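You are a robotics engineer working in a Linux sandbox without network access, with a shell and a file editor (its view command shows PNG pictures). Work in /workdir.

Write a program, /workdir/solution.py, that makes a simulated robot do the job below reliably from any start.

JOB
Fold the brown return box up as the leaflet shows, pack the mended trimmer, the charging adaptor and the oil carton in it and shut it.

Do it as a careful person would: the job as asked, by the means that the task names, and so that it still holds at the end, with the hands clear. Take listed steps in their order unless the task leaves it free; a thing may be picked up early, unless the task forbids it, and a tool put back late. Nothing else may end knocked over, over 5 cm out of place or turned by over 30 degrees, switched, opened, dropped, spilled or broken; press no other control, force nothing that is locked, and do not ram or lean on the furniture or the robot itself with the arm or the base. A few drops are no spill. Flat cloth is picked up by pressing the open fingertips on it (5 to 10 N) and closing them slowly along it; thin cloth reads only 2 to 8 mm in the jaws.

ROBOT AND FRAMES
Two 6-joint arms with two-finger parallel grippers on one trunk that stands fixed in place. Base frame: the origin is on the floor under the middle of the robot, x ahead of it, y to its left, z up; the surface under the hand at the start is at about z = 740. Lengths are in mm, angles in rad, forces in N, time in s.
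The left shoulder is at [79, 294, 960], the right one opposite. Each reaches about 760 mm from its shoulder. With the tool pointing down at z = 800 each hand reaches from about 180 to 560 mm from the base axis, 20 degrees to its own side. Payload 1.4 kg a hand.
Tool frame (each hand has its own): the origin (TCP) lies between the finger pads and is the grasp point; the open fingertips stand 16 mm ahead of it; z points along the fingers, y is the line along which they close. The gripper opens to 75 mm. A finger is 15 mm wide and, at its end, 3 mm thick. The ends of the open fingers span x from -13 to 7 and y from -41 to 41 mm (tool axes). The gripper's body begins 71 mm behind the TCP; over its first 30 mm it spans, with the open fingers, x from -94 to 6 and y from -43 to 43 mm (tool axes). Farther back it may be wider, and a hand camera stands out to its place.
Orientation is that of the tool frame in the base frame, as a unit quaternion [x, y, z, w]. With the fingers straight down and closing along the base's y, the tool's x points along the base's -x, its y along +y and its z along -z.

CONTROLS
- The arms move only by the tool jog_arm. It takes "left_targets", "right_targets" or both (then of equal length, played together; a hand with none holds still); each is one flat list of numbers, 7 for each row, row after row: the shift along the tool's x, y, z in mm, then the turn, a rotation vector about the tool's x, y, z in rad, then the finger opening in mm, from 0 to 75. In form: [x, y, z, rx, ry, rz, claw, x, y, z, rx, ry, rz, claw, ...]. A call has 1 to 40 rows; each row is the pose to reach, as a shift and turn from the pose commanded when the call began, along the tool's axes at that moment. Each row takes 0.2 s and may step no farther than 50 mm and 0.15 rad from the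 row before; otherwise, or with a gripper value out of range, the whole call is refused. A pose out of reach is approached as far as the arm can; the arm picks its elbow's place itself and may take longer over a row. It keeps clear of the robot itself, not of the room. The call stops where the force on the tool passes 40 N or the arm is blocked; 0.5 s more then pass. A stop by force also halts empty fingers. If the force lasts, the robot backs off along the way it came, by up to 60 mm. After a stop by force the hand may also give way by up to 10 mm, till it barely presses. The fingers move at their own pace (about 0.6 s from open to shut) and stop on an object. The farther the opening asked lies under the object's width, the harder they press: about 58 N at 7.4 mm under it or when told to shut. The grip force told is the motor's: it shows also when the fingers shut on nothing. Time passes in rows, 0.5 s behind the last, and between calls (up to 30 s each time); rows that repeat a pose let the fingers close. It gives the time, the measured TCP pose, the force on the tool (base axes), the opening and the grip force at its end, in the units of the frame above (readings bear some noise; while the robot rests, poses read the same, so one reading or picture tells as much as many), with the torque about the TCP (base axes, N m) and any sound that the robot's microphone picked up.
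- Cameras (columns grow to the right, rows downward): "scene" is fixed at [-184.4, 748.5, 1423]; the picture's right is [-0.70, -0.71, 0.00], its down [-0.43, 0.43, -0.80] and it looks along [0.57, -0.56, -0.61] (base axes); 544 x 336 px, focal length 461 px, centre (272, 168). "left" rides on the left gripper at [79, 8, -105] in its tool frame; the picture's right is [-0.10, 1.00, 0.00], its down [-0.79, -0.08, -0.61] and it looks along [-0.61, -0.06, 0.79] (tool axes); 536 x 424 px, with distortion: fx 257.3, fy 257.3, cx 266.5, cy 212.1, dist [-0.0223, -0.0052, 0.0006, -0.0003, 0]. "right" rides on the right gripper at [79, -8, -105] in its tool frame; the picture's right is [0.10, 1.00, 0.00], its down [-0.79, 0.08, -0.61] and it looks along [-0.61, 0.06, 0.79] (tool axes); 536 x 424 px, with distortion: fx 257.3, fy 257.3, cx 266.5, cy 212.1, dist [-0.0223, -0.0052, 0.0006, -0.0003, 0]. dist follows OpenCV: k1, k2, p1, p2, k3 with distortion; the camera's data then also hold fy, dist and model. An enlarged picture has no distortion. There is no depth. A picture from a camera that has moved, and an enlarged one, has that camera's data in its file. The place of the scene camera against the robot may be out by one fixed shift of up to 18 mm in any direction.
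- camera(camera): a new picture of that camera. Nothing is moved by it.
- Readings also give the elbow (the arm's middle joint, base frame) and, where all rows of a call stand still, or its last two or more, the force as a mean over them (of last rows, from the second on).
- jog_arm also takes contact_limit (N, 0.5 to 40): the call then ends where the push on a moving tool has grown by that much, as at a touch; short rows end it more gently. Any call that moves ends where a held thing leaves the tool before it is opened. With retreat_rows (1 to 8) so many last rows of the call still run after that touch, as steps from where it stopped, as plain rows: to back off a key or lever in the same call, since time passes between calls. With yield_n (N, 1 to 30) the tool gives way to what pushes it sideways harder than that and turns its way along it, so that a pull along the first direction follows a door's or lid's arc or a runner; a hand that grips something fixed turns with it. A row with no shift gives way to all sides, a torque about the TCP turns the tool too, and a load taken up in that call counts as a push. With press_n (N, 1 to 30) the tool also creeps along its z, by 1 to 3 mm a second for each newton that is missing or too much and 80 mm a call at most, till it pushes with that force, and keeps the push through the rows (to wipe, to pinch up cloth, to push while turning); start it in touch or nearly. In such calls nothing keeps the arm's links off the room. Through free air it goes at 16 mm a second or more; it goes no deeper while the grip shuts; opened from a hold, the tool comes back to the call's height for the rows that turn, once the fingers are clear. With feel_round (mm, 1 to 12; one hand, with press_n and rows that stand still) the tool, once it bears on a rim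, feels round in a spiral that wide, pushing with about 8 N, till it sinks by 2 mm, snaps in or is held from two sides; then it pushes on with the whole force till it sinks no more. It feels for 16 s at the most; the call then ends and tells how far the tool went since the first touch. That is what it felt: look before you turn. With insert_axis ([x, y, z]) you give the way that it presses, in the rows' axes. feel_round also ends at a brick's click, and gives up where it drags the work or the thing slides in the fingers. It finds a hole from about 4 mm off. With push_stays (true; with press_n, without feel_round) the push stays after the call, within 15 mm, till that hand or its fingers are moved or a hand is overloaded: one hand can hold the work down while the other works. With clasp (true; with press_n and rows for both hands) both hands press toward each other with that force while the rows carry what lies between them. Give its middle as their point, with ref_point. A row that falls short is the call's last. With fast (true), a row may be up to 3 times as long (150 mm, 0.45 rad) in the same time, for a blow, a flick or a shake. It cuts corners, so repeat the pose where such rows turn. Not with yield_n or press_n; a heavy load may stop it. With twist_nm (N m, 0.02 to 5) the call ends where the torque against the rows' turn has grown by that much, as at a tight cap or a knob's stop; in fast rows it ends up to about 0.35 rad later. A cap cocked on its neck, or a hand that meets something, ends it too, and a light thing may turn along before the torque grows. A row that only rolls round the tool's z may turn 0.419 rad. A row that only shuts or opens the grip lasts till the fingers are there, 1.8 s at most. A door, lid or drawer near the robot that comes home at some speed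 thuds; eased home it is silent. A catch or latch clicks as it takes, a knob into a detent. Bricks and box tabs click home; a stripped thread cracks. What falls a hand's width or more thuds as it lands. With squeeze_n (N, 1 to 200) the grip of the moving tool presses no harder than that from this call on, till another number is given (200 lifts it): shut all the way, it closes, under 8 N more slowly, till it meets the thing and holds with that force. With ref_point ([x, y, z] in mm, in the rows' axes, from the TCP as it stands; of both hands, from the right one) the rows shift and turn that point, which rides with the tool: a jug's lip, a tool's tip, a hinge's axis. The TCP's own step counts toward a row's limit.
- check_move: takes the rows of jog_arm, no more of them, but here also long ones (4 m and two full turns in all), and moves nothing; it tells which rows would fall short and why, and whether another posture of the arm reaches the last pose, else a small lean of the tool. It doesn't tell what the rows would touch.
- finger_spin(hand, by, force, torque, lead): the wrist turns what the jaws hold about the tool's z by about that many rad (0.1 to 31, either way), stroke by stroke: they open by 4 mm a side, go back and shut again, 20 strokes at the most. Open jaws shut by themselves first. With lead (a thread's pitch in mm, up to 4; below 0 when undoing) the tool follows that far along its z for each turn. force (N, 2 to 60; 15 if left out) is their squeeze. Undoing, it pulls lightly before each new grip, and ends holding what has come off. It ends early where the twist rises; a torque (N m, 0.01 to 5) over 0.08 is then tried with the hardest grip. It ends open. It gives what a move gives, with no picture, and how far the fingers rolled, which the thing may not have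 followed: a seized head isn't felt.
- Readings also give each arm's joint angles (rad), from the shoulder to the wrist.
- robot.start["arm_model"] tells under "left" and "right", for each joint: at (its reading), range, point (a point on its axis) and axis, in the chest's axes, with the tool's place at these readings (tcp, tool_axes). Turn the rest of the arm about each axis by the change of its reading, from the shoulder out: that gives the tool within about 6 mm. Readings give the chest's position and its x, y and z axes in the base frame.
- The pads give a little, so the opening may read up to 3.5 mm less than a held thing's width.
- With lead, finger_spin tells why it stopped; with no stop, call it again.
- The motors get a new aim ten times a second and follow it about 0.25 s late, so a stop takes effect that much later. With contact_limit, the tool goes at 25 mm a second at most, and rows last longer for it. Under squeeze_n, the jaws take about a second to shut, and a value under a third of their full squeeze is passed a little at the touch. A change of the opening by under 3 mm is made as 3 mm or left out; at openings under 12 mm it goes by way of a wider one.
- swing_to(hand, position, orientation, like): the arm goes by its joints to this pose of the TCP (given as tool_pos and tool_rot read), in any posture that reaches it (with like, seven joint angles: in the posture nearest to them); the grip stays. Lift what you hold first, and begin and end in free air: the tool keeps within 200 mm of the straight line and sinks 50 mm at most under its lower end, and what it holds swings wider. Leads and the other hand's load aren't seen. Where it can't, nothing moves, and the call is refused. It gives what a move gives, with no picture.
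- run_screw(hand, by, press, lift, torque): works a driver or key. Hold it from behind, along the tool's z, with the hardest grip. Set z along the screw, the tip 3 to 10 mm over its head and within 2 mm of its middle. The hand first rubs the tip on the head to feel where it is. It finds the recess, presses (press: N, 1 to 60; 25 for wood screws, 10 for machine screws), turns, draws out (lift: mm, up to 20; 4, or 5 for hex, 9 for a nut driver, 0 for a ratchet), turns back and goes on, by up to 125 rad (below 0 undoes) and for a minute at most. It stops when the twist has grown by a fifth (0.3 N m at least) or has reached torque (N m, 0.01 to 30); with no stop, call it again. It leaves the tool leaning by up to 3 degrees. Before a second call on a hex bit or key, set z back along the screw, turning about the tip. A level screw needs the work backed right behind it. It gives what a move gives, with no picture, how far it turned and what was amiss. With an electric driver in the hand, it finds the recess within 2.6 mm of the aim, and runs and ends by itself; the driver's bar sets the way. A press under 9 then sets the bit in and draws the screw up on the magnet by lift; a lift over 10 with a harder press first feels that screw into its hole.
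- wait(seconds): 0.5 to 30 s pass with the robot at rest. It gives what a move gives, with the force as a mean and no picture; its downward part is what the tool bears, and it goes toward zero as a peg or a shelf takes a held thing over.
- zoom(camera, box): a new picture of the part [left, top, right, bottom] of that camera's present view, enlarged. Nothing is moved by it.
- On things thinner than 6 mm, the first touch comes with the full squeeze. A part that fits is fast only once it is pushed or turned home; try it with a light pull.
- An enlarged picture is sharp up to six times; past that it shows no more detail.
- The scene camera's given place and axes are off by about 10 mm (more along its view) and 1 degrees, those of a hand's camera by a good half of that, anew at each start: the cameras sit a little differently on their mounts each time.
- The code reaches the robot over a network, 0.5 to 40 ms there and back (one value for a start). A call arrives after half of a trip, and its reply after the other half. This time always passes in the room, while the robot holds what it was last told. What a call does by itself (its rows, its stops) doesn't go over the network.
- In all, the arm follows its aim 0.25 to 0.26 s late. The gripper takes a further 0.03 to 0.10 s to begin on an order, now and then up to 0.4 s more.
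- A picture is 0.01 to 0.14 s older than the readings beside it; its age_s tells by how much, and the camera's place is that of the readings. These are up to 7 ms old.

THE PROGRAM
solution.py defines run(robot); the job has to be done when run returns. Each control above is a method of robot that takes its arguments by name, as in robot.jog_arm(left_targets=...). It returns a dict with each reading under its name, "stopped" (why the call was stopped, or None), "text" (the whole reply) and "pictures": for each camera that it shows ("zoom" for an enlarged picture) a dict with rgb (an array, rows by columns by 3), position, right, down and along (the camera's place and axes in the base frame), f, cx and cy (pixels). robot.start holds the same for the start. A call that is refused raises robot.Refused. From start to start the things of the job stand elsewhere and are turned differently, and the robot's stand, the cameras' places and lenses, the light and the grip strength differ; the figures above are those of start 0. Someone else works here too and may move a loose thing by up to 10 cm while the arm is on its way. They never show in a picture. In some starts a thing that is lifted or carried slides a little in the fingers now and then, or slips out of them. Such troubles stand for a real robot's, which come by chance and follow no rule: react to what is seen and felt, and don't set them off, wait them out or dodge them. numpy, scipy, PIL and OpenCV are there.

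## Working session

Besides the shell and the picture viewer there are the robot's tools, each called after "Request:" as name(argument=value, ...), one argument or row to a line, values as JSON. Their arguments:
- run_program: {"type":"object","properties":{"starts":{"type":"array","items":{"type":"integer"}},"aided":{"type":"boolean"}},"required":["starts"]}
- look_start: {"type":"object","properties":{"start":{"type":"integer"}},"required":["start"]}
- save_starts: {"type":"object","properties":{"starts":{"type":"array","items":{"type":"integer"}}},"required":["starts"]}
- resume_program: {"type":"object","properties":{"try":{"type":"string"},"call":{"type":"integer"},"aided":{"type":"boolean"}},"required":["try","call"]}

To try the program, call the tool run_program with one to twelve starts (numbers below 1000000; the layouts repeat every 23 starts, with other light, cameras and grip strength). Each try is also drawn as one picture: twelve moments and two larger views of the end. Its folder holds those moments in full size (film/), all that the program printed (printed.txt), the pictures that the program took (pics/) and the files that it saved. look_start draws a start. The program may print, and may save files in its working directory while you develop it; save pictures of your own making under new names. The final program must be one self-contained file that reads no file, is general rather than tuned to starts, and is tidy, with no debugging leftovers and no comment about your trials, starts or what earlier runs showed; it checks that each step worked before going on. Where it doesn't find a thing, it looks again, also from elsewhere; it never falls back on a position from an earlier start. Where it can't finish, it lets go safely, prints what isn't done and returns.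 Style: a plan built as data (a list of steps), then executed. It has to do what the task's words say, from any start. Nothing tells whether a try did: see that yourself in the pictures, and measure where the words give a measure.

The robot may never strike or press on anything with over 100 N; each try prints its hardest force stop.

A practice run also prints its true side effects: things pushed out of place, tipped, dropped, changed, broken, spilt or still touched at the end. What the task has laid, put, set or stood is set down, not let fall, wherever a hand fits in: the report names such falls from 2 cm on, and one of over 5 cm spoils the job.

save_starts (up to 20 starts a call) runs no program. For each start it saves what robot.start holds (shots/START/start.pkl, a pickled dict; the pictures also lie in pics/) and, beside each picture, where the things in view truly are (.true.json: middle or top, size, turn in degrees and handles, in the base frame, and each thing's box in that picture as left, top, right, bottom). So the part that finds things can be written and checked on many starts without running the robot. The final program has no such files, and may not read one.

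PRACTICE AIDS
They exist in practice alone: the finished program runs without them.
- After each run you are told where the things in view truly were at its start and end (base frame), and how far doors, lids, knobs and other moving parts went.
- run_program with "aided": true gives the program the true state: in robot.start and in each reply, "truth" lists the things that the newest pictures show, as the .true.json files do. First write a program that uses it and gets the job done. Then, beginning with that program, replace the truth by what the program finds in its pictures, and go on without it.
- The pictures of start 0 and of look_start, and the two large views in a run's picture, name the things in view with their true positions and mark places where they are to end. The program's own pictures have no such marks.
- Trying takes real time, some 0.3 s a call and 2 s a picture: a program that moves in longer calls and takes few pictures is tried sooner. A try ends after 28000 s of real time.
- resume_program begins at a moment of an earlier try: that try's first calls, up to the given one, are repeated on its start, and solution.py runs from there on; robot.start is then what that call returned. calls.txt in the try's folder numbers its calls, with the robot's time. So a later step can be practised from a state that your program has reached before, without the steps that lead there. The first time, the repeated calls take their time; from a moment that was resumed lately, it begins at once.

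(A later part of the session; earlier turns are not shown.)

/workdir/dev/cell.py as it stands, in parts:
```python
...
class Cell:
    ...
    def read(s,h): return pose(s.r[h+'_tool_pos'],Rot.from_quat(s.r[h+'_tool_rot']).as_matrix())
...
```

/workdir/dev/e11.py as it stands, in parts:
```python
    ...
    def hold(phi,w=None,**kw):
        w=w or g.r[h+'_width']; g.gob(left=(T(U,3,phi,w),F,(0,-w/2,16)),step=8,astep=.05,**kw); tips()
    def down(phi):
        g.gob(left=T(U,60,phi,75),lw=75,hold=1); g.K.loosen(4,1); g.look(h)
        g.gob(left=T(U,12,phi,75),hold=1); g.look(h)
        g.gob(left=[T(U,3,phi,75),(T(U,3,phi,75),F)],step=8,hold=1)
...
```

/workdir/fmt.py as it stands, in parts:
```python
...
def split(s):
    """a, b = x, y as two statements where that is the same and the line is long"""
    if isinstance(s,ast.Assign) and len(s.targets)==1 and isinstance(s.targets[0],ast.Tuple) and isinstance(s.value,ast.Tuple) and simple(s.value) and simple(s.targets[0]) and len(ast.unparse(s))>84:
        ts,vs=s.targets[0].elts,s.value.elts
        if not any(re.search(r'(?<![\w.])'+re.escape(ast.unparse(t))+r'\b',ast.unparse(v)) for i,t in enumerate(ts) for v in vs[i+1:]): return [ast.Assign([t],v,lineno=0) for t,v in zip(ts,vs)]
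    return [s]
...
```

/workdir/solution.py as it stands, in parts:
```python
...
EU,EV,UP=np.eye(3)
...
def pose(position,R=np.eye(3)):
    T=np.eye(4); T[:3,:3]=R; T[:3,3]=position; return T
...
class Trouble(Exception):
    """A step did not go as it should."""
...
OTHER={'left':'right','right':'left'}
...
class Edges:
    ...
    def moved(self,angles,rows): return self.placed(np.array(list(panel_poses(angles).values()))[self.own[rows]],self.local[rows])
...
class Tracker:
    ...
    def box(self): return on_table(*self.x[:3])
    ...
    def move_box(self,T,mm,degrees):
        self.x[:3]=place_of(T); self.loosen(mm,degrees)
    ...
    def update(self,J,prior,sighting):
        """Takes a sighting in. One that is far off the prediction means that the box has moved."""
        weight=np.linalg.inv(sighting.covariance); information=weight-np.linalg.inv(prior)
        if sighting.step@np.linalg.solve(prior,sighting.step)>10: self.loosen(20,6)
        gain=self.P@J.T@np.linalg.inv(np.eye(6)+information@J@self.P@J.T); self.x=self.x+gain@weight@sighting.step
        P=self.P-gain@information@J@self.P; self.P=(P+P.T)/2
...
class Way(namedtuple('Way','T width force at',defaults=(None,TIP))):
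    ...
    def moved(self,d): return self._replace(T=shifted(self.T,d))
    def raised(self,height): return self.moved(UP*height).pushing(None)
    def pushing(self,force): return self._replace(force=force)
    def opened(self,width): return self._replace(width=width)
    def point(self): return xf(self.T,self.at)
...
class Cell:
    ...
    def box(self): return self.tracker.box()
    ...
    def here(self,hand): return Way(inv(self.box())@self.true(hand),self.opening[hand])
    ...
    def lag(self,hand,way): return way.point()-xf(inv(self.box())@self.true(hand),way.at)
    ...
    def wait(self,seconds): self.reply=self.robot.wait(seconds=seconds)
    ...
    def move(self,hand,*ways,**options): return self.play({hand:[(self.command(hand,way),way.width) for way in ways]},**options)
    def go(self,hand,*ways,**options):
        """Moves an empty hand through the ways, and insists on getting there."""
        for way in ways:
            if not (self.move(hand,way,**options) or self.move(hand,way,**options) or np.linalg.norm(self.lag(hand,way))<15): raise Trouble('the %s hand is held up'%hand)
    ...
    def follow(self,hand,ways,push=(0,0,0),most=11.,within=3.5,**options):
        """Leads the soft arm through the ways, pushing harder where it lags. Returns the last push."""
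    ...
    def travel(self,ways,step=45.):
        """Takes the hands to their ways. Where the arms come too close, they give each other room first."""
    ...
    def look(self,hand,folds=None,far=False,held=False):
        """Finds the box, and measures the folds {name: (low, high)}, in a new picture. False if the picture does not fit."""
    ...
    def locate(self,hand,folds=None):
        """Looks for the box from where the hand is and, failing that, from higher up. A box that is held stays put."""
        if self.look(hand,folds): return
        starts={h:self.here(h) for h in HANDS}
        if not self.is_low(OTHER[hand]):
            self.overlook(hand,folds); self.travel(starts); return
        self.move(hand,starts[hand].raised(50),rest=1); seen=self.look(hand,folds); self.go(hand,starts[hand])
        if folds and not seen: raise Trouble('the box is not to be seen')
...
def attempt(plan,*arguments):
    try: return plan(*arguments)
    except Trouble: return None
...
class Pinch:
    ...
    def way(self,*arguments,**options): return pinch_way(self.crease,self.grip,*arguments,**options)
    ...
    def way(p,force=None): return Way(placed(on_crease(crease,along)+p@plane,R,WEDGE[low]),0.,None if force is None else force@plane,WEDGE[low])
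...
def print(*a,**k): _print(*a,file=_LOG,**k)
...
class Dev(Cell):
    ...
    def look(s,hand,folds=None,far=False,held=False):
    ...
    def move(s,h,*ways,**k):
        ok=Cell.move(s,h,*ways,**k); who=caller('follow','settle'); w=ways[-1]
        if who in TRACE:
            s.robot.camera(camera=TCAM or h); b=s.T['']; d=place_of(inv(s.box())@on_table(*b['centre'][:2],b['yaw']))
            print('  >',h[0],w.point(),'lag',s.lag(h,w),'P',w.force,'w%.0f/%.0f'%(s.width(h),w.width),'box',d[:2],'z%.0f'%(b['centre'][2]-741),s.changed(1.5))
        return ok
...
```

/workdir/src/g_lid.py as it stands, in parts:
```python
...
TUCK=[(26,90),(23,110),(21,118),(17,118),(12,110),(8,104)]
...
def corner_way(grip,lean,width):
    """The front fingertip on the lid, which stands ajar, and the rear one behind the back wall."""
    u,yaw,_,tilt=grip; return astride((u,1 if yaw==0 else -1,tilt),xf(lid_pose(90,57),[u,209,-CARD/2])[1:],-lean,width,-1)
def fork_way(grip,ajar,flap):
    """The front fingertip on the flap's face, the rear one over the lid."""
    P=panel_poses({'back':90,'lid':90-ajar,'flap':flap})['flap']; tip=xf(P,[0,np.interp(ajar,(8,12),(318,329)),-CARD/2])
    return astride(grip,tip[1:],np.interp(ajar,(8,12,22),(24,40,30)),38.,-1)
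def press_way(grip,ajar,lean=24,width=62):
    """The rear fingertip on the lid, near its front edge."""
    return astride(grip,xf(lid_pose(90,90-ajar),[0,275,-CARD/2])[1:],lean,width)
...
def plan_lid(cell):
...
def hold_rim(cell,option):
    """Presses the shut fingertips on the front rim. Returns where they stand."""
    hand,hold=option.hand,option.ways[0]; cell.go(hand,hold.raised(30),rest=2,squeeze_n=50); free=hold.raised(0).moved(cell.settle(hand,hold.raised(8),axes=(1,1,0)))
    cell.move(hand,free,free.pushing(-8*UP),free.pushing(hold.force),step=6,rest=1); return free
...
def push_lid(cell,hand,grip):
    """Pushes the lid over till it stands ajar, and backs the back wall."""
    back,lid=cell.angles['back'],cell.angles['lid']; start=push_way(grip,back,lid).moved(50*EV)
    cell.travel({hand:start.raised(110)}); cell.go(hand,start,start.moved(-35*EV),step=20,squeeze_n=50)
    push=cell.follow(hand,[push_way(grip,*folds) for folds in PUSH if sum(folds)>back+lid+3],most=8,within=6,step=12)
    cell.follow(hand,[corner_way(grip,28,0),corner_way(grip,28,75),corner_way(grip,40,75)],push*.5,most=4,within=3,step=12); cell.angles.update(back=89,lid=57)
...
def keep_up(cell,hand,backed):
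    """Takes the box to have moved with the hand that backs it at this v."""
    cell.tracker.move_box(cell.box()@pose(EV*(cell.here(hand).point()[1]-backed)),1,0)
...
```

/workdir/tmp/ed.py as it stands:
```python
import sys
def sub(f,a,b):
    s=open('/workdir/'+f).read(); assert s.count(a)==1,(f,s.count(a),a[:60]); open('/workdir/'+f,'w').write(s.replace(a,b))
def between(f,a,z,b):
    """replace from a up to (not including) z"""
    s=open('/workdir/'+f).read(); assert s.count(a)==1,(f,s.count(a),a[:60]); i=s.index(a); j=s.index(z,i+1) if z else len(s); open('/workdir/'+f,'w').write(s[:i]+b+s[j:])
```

Request:
resume_program(
  try="078_start60",
  call=882,
  aided=true,
)

```text
start 60: the program ran to its end; ended at 1713 s after 234 calls; force stops 0; side effects: none; picture: runs/079_start60/film.png
truly, at the start (base frame, mm): brown return box middle [529.0, 60.0, 741.0], turned 29.0 degrees; mended trimmer middle [603.0, -262.0, 752.0], turned 80.0 degrees; brown return box inside top [528.0, 62.0, 743.0], turned 29.0 degrees; charging adaptor middle [473.0, -240.0, 752.0], turned 155.0 degrees; oil carton middle [362.0, -202.0, 752.0], turned -33.0 degrees; brown return box left back ear middle [364.0, 97.0, 741.0], turned to 0.0 degrees (shut 90.0, open 0.0); brown return box left lid wing middle [320.0, 200.0, 741.0], turned to 0.0 degrees (shut 90.0, open 0.0); brown return box left side middle [417.0, -1.0, 741.0], turned to 0.0 degrees (shut 90.0, open 0.0); brown return box left front ear middle [472.0, -99.0, 741.0], turned to -0.0 degrees (shut 90.0, open 0.0); brown return box back wall middle [475.0, 159.0, 741.0], turned to -0.0 degrees (shut 90.0, open 0.0); brown return box lid middle [424.0, 253.0, 741.0], turned to 0.0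 degrees (shut 90.0, open 0.0); brown return box lid flap middle [374.0, 343.0, 741.0], turned to 0.0 degrees (shut 90.0, open 0.0); brown return box wall top middle [597.0, -63.0, 741.0], turned to -0.0 degrees (shut 90.0, open 0.0); brown return box front wall middle [583.0, -38.0, 741.0], turned to -0.0 degrees (shut 90.0, open 0.0); brown return box inner wall middle [610.0, -88.0, 741.0], turned to -0.0 degrees (shut 90.0, open 0.0); brown return box right back ear middle [587.0, 219.0, 741.0], turned to 0.0 degrees (shut 90.0, open 0.0)
truly, at the end (base frame, mm): brown return box middle [426.0, 63.0, 741.0], turned -10.0 degrees; mended trimmer middle [425.0, 77.0, 755.0], turned 78.0 degrees; brown return box inside top [426.0, 65.0, 743.0], turned -10.0 degrees; charging adaptor middle [367.0, 71.0, 755.0], turned -100.0 degrees; oil carton middle [482.0, 55.0, 755.0], turned 80.0 degrees; brown return box left back ear middle [368.0, 158.0, 767.0], turned to 89.5 degrees (shut 90.0, open 0.0); brown return box wall top middle [412.0, -19.0, 793.0], turned to 74.1 degrees (shut 90.0, open 0.0); brown return box left front ear middle [340.0, -7.0, 767.0], turned to 89.6 degrees (shut 90.0, open 0.0); brown return box front wall middle [411.0, -22.0, 767.0], turned to 89.7 degrees (shut 90.0, open 0.0); brown return box inner wall middle [412.0, -16.0, 769.0], turned to 104.8 degrees (shut 90.0, open 0.0); brown return box lid flap middle [413.0, -11.0, 765.0], turned to 85.1 degrees (shut 90.0, open 0.0); brown return box back wall middle [441.0, 149.0, 767.0], turned to 87.7 degrees (shut 90.0, open 0.0); brown return box right front ear middle [483.0, -31.0, 767.0], turned to 89.6 degrees (shut 90.0, open 0.0); brown return box left lid wing middle [330.0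, 84.0, 769.0], turned to 88.0 degrees (shut 90.0, open 0.0); brown return box left side middle [326.0, 80.0, 767.0], turned to 89.7 degrees (shut 90.0, open 0.0); brown return box right back ear middle [512.0, 133.0, 767.0], turned to 89.5 degrees (shut 90.0, open 0.0)
truly, parts that move: brown return box left back ear turns from 90 (shut) to 0 (open) degrees: 0 at the start, -1.2 to 147.5 on the way, 89.5 at the end; brown return box left lid wing turns from 90 (shut) to 0 (open) degrees: 0 at the start, 0 to 151.8 on the way, 88 at the end; brown return box left side turns from 90 (shut) to 0 (open) degrees: 0 at the start, 0 to 133.6 on the way, 89.7 at the end; brown return box left front ear turns from 90 (shut) to 0 (open) degrees: -0 at the start, -1.2 to 147.5 on the way, 89.6 at the end; brown return box back wall turns from 90 (shut) to 0 (open) degrees: -0 at the start, -0.8 to 90.5 on the way, 87.7 at the end; brown return box lid turns from 90 (shut) to 0 (open) degrees: 0 at the start, -0.4 to 94.7 on the way, 94.6 at the end; brown return box lid flap turns from 90 (shut) to 0 (open) degrees: 0 at the start, 0 to 121.4 on the way, 85.1 at the end; brown return box wall top turns from 90 (shut) to 0 (open) degrees: -0 at the start, -0.7 to 80 on the way, 74.1 at the end
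```

```bash
cd /workdir; cat runs/079_start60/log.txt | cut -c1-190 | sed 's/\. / /g; s/\.\]/]/g; s/  */ /g'; tail -5 tmp/dry.out | cut -c1-300; cat runs/079_start60/printed.txt | tail -5
```

```text
MARK 17 1521.2 shut the lid [1s]
 #1 shut_lid r 288/0.62 287/0.61 287/0.61
 > l [34 94] lag [ 3 -3] P [-2 -4] box [-1 6 -1] z0 L [35 97] back90 lid50 flap68 fw93 nw88 front90 tip [-77 135]
 > l [28 92] lag [-2 0] P [-1 -2] box [-1 6 -1] z0 L [60 70] back90 lid55 flap68 fw93 nw88 front90 tip [-83 122]
 #4 is_ajar r lid 80(55)BAD 
OLD
 > r [-78 135] lag [-0 -0] P [ 1 -2] box [-2 6 -0] z0 L [61 70] back90 lid55 flap68 fw93 nw88 front90 tip [-83 122]
 > r [-78 114] lag [ 0 -0] P [ 1 -3] box [-2 6 -0] z0 L [61 70] back90 lid58 flap74 fw93 nw88 front90 tip [-84 109]
 > r [-74 99] lag [2 3] P [ 2 -3] box [-2 6 -0] z0 L [62 68] back88 lid67 flap83 fw93 nw88 front90 tip [-82 86]
 > r [-67 88] lag [ 2 -0] P [ 3 -3] box [-2 5 -0] z0 L [62 68] back86 lid71 flap97 fw93 nw88 front90 tip [-71 76]
 > r [-67 83] lag [2 1] P [ 3 -3] box [-2 3 -0] z0 L [61 68] back85 lid74 flap103 fw93 nw88 front90 tip [-68 69]
 > r [-68 72] lag [1 4] P [ 2 -1] box [-2 4 -0] z0 L [61 67] back86 lid78 flap105 fw92 nw88 front90 tip [-68 55]
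 > r [-72 58] lag [-2 -1] P [ 2 -1] box [-2 4 -0] z0 L [61 67] back86 lid81 flap104 fw92 nw88 front90 tip [-68 47]
 > r [-48 80] lag [-4 -7] P [ 1 -4] box [-2 4 -0] z0 L [61 67] back86 lid79 flap89 fw92 nw88 front90 tip [-79 54]
 > r [-48 77] lag [-1 1] P [ 0 -2] box [-2 4 -0] z0 L [61 67] back90 lid80 flap69 fw92 nw88 front90 tip [-96 45]
 > r [-51 52] lag [ 0 -9] P [ 4 -6] box [-2 4 -0] z0 L [61 67] back90 lid85 flap50 fw92 nw88 front90 tip [-106 36]
 #25 is_ajar r FAILED lid!80/64 0/0.00
 #26 is_ajar r FAILED 0/0.00 9/0.75 12/0.31
NEW
 > r [-78 142] lag [ 0 -1] P [ 0 -1] box [-2 3 -0] z0 L [60 66] back85 lid64 flap56 fw92 nw88 front90 tip [-87 118]
 > r [-78 120] lag [1 0] P [ 0 -2] box [-2 3 -0] z0 L [60 66] back85 lid65 flap61 fw92 nw88 front90 tip [-86 113]
 > r [-70 99] lag [3 3] P [ 2 -2] box [-2 3 -0] z0 L [61 66] back85 lid70 flap87 fw92 nw88 front90 tip [-76 86]
 > r [-62 88] lag [2 2] P [ 3 -2] box [-2 4 -0] z0 L [61 66] back85 lid72 flap108 fw92 nw88 front90 tip [-63 73]
 > r [-60 83] lag [ 2 -1] P [ 3 -3] box [-2 4 -0] z0 L [61 66] back85 lid73 flap113 fw92 nw88 front90 tip [-60 71]
 > r [-61 72] lag [1 3] P [ 3 -0] box [-1 5 1] z0 L [61 66] back86 lid77 flap115 fw92 nw88 front90 tip [-60 57]
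 > r [-67 58] lag [-2 -2] P [ 2 -1] box [-1 5 1] z0 L [61 66] back86 lid80 flap114 fw92 nw88 front90 tip [-61 49]
 > r [-71 58] lag [-1 -2] P [ 3 -3] box [-1 7 1] z0 L [61 65] back87 lid83 flap104 fw92 nw88 front90 tip [-68 40]
 > r [-50 70] lag [-0 2] P [-0 -3] box [-1 1 1] z0 L [61 65] back87 lid86 flap92 fw92 nw88 front90 tip [-77 31]
 > r [-51 52] lag [2 3] P [1 4] box [-1 1 1] z0 L [60 65] back88 lid94 flap86 fw92 nw88 front90 tip [-76 6]
 #47 is_ajar r FAILED lid!80/94 flap!55/86 0/0.00
 #48 is_ajar r FAILED 0/0.00 8/0.83 15/0.71
NEW
 > r [-78 142] lag [ 0 -3] P [ 1 -2] box [-1 1 1] z0 L [61 65] back88 lid94 flap86 fw92 nw88 front90 tip [-76 6]
 > r [-74 120] lag [ 1 -1] P [ 1 -2] box [-1 1 1] z0 L [61 65] back88 lid94 flap86 fw92 nw88 front90 tip [-76 6]
 > r [-66 99] lag [0 1] P [ 1 -2] box [-1 1 1] z0 L [61 65] back88 lid94 flap86 fw92 nw88 front90 tip [-76 6]
 > r [-58 88] lag [1 2] P [ 1 -2] box [-1 1 1] z0 L [61 65] back88 lid94 flap86 fw92 nw88 front90 tip [-76 6]
 > r [-56 83] lag [-1 -1] P [ 1 -2] box [-1 1 1] z0 L [61 65] back88 lid94 flap86 fw92 nw88 front90 tip [-76 6]
 > r [-57 72] lag [1 3] P [-0 0] box [-1 1 1] z0 L [61 65] back88 lid94 flap86 fw92 nw88 front90 tip [-76 6]
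 > r [-63 58] lag [-0 1] P [-0 0] box [-1 1 1] z0 L [60 64] back88 lid94 flap86 fw92 nw88 front90 tip [-76 6]
 > r [-67 58] lag [1 1] P [ 1 -2] box [-1 1 1] z0 L [61 64] back88 lid94 flap86 fw92 nw88 front90 tip [-76 6]
 > r [-50 70] lag [-6 -6] P [-3 -3] box [ -1 -16 1] z0 L [60 64] back88 lid94 flap86 fw92 nw88 front90 tip [-76 6]
 > r [-51 52] lag [ -8 -19] P [ 1 -10] box [ -1 -16 1] z0 L [60 64] back88 lid94 flap84 fw92 nw88 front90 tip [-78 6]
 #69 is_ajar r FAILED 0/0.00
 #70 is_ajar r FAILED 0/0.00 0/0.00 13/0.18
NEW
 > r [-78 142] lag [ 0 -1] P [ 1 -2] box [ -1 -16 1] z0 L [60 64] back88 lid94 flap85 fw92 nw88 front90 tip [-77 6]
 > r [-80 120] lag [-0 -2] P [ 1 -2] box [ -1 -16 1] z0 L [60 64] back88 lid94 flap85 fw92 nw88 front90 tip [-77 6]
 > r [-72 99] lag [ 0 -1] P [ 1 -2] box [ -1 -16 1] z0 L [61 64] back88 lid94 flap85 fw92 nw88 front90 tip [-77 6]
 > r [-64 88] lag [2 1] P [ 1 -2] box [ -1 -16 1] z0 L [60 64] back88 lid94 flap85 fw92 nw88 front90 tip [-77 6]
 > r [-62 83] lag [1 1] P [ 1 -2] box [ -1 -16 1] z0 L [60 64] back88 lid94 flap85 fw92 nw88 front90 tip [-77 6]
 > r [-63 72] lag [-0 -0] P [-0 0] box [ -1 -15 1] z0 L [61 64] back88 lid94 flap85 fw92 nw88 front90 tip [-77 6]
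 > r [-69 58] lag [-1 -3] P [ 0 -1] box [ -1 -15 1] z0 L [61 64] back88 lid94 flap85 fw92 nw88 front90 tip [-77 6]
 > r [-73 58] lag [-1 -2] P [ 0 -2] box [ -1 -15 1] z0 L [61 64] back88 lid94 flap85 fw92 nw88 front90 tip [-77 6]
 > r [-50 70] lag [-1 -3] P [-2 -2] box [ -0 -24 -0] z0 L [61 64] back88 lid94 flap85 fw92 nw88 front90 tip [-76 4]
 > r [-51 52] lag [ -4 -17] P [ 3 -9] box [ -0 -24 -0] z0 L [60 64] back88 lid95 flap85 fw92 nw88 front90 tip [-76 4]
 #91 shut_lid r lid 89(95)BAD back 87 
MARK 18 1710.3 end [222s]
2 edge 170 [324. 239.  30.] |su l17/0 >[332. 225. -24.] l2/6 |fbe l21/3 |nbe l25/6 |ffe r17/4 |nfe aside:t[ 390. -220.   53.] >[432. 165.   0.] r25/6 |inn >[392. 150.  14.] r12/7+r14/2 l3/6 r24/5 |fro l13/0 |fwu r12/7+r14/2  !press_tabs<lock_front_wall [ 3. 99. 23. 24.] |fwu l17/0 |nwu >[412. 135.  
8 edge 285 [477.  83.  -2.] |su >[452. 135. -16.] l7/9 >[412. 135.   0.] l17/0 |fbe l25/3 |nbe l25/1 |ffe r25/12 |nfe r25/6 |inn >[392. 120.  14.] r10/6+r9/1 l3/6 r24/4 |fro l13/0 |fwu r10/6+r9/1  !press_tabs<lock_front_wall [-4. 99. 21. 99.]  !press_tabs<lock_front_wall [ 2. 99. 21. 99.]  !press_ta
```

```bash
cd /workdir; cat > tmp/e3.py <<'E'
from ed import *
f='src/g_lid.py'
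between(f,"def tuck(",None,'''def keep_up(cell,hand,backed):
    """Takes the box to have moved with the hand that backs it at this v."""
    cell.tracker.move_box(cell.box()@pose(EV*(cell.here(hand).point()[1]-backed)),1,0)
def face_lid(cell,hand,grip,backed):
    """Brings a hand over the flap and finds the lid, which the other hand holds ajar."""
    above=fork_way(grip,33,40).raised(20); cell.go(hand,above.moved(-95*EV),above,rest=1); keep_up(cell,OTHER[hand],backed)
    if not cell.look(hand,{'lid':(30,70)},held=True): cell.look(hand,{'lid':(30,70)})
    if cell.angles['lid']<45: raise Trouble('the lid does not come over')
def tuck(cell,hand,grip,deeper):
    """Guides the flap in behind the front wall and presses the lid down. False if it does not go all the way."""
    flap=cell.angles['flap']; backed=cell.here(OTHER[hand]).point()[1]; push=cell.follow(hand,[fork_way(grip,33,flap-20)],most=4,within=3,step=12)
    for folds in [(29,flap),*TUCK]:
        push=cell.follow(hand,[fork_way(grip,*folds).moved(deeper*EV)],push,most=8,within=3,step=8,squeeze_n=40); keep_up(cell,OTHER[hand],backed)
    cell.follow(hand,[press_way(grip,7)],push*(.4,.4,1),most=8,within=4,step=12); keep_up(cell,OTHER[hand],backed); down=press_way(grip,-.5)
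    cell.follow(hand,[press_way(grip,4).pushing(-5*UP),down.pushing(-6*UP)],most=10,within=1.5,step=6); return cell.lag(hand,down)[2]>-5
def draw_back(cell,hand,grip):
    now=cell.here(hand); cell.move(hand,now,now.moved([0,-10,20]),step=6); cell.move(hand,press_way(grip,0).moved([0,-130,90]).opened(75),rest=1)
def tuck_till_down(cell,hand,grip,hold):
    """Lets go of the rim and tucks the flap in, reaching deeper each time that the lid comes up again."""
    backed=cell.here(OTHER[hand]).point()[1]; cell.move(hand,hold,step=15); cell.go(hand,hold.raised(8),hold.moved([0,-70,10]))
    for deeper in (0,3,6):
        try:
            face_lid(cell,hand,grip,backed); down=attempt(tuck,cell,hand,grip,deeper)
        finally: draw_back(cell,hand,grip)
        if down or cell.look(hand,{'lid':(40,100)}) and cell.angles['lid']>84: return
        cell.angles.update(lid=62,flap=55); backed=cell.here(OTHER[hand]).point()[1]
def is_shut(cell): return cell.angles['back']+cell.angles['lid']>=174
def shut_lid(cell):
    """Shuts the lid with its wings and its flap inside the box."""
    if is_shut(cell): return
    rim,shut=plan_lid(cell); hand,other,corner,fork=shut.work.hand,shut.helper.hand,shut.work.grip,shut.helper.grip
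    cell.travel({hand:rim.helper.ways[0],other:rim.work.ways[1].opened(75)}); cell.locate(other); hold=hold_rim(cell,rim.work)
    push_lid(cell,hand,corner); away=corner_way(corner,40,75)
    try: tuck_till_down(cell,other,fork,hold)
    finally:
        cell.move(hand,away.moved(20*EV),away.moved([0,60,60])); cell.wait(3); cell.angles.update(back=88,lid=90); cell.locate(other,{'lid':(10,100),'back':(30,94)})
    if not is_shut(cell):
        cell.angles.update(back=53,lid=52,flap=55); raise Trouble('the lid does not stay shut')
''')
E
PYTHONPATH=tmp python3 tmp/e3.py; python3 fmt.py | tail -3; cp solution.py bak/clean_080.py; cp -r src bak/src_080
python3 - <<'E'
import glob,os,collections,time
B=collections.defaultdict(list)
for d in sorted(glob.glob('runs/0*_start*')):
    fs=glob.glob(d+'/*')
    if fs and os.path.exists(d+'/calls.txt'):
        L=open(d+'/calls.txt').read().split('\n'); 
        B[d[5:8]].append((d[14:],min(map(os.path.getmtime,fs+glob.glob(d+'/pics/*'))),max(map(os.path.getmtime,fs)),L[-2].split()[1] if len(L)>1 else ''))
for k,v in B.items():
    if len(v)>4 or k>'073':
        t0=min(x[1] for x in v); print(k,[(s,int(a-t0),int(b-t0),T) for s,a,b,T in v])
E
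```

```text
3035 lines; too long: []
unused: ['run']
064 [('0', 0, 1798222061, '5.2'), ('10', 0, 1798222062, '5.8'), ('11', 0, 1798222081, '6.8'), ('12', 0, 1798222097, '6.4'), ('14', 0, 1798222098, '7.2'), ('15', 0, 1798222062, '5.3'), ('16', 0, 1798222080, '7.0'), ('19', 0, 1798222062, '5.8'), ('2', 0, 1798222095, '5.5'), ('20', 0, 1798222080, '6.4'), ('7', 0, 1798222095, '6.8'), ('8', 0, 1798222077, '5.7')]
074 [('28', 0, 1798236537, '956.1'), ('33', 0, 1798237117, '1709.0'), ('35', 0, 1798237188, '1820.8'), ('43', 0, 1798237071, '1635.4')]
075 [('28', 0, 1798237776, '698.4')]
076 [('28', 0, 1798238056, '775.2')]
077 [('25', 0, 1798240257, '1779.9'), ('30', 0, 1798240112, '1594.3'), ('37', 0, 1798240910, '2652.7'), ('39', 0, 1798239566, '918.9')]
078 [('51', 0, 1798243111, '1367.5'), ('54', 0, 1798243584, '1881.1'), ('60', 0, 1798243586, '1875.5'), ('62', 0, 1798243583, '1827.3')]
079 [('60', 0, 1798247528, '1713.3')]
```

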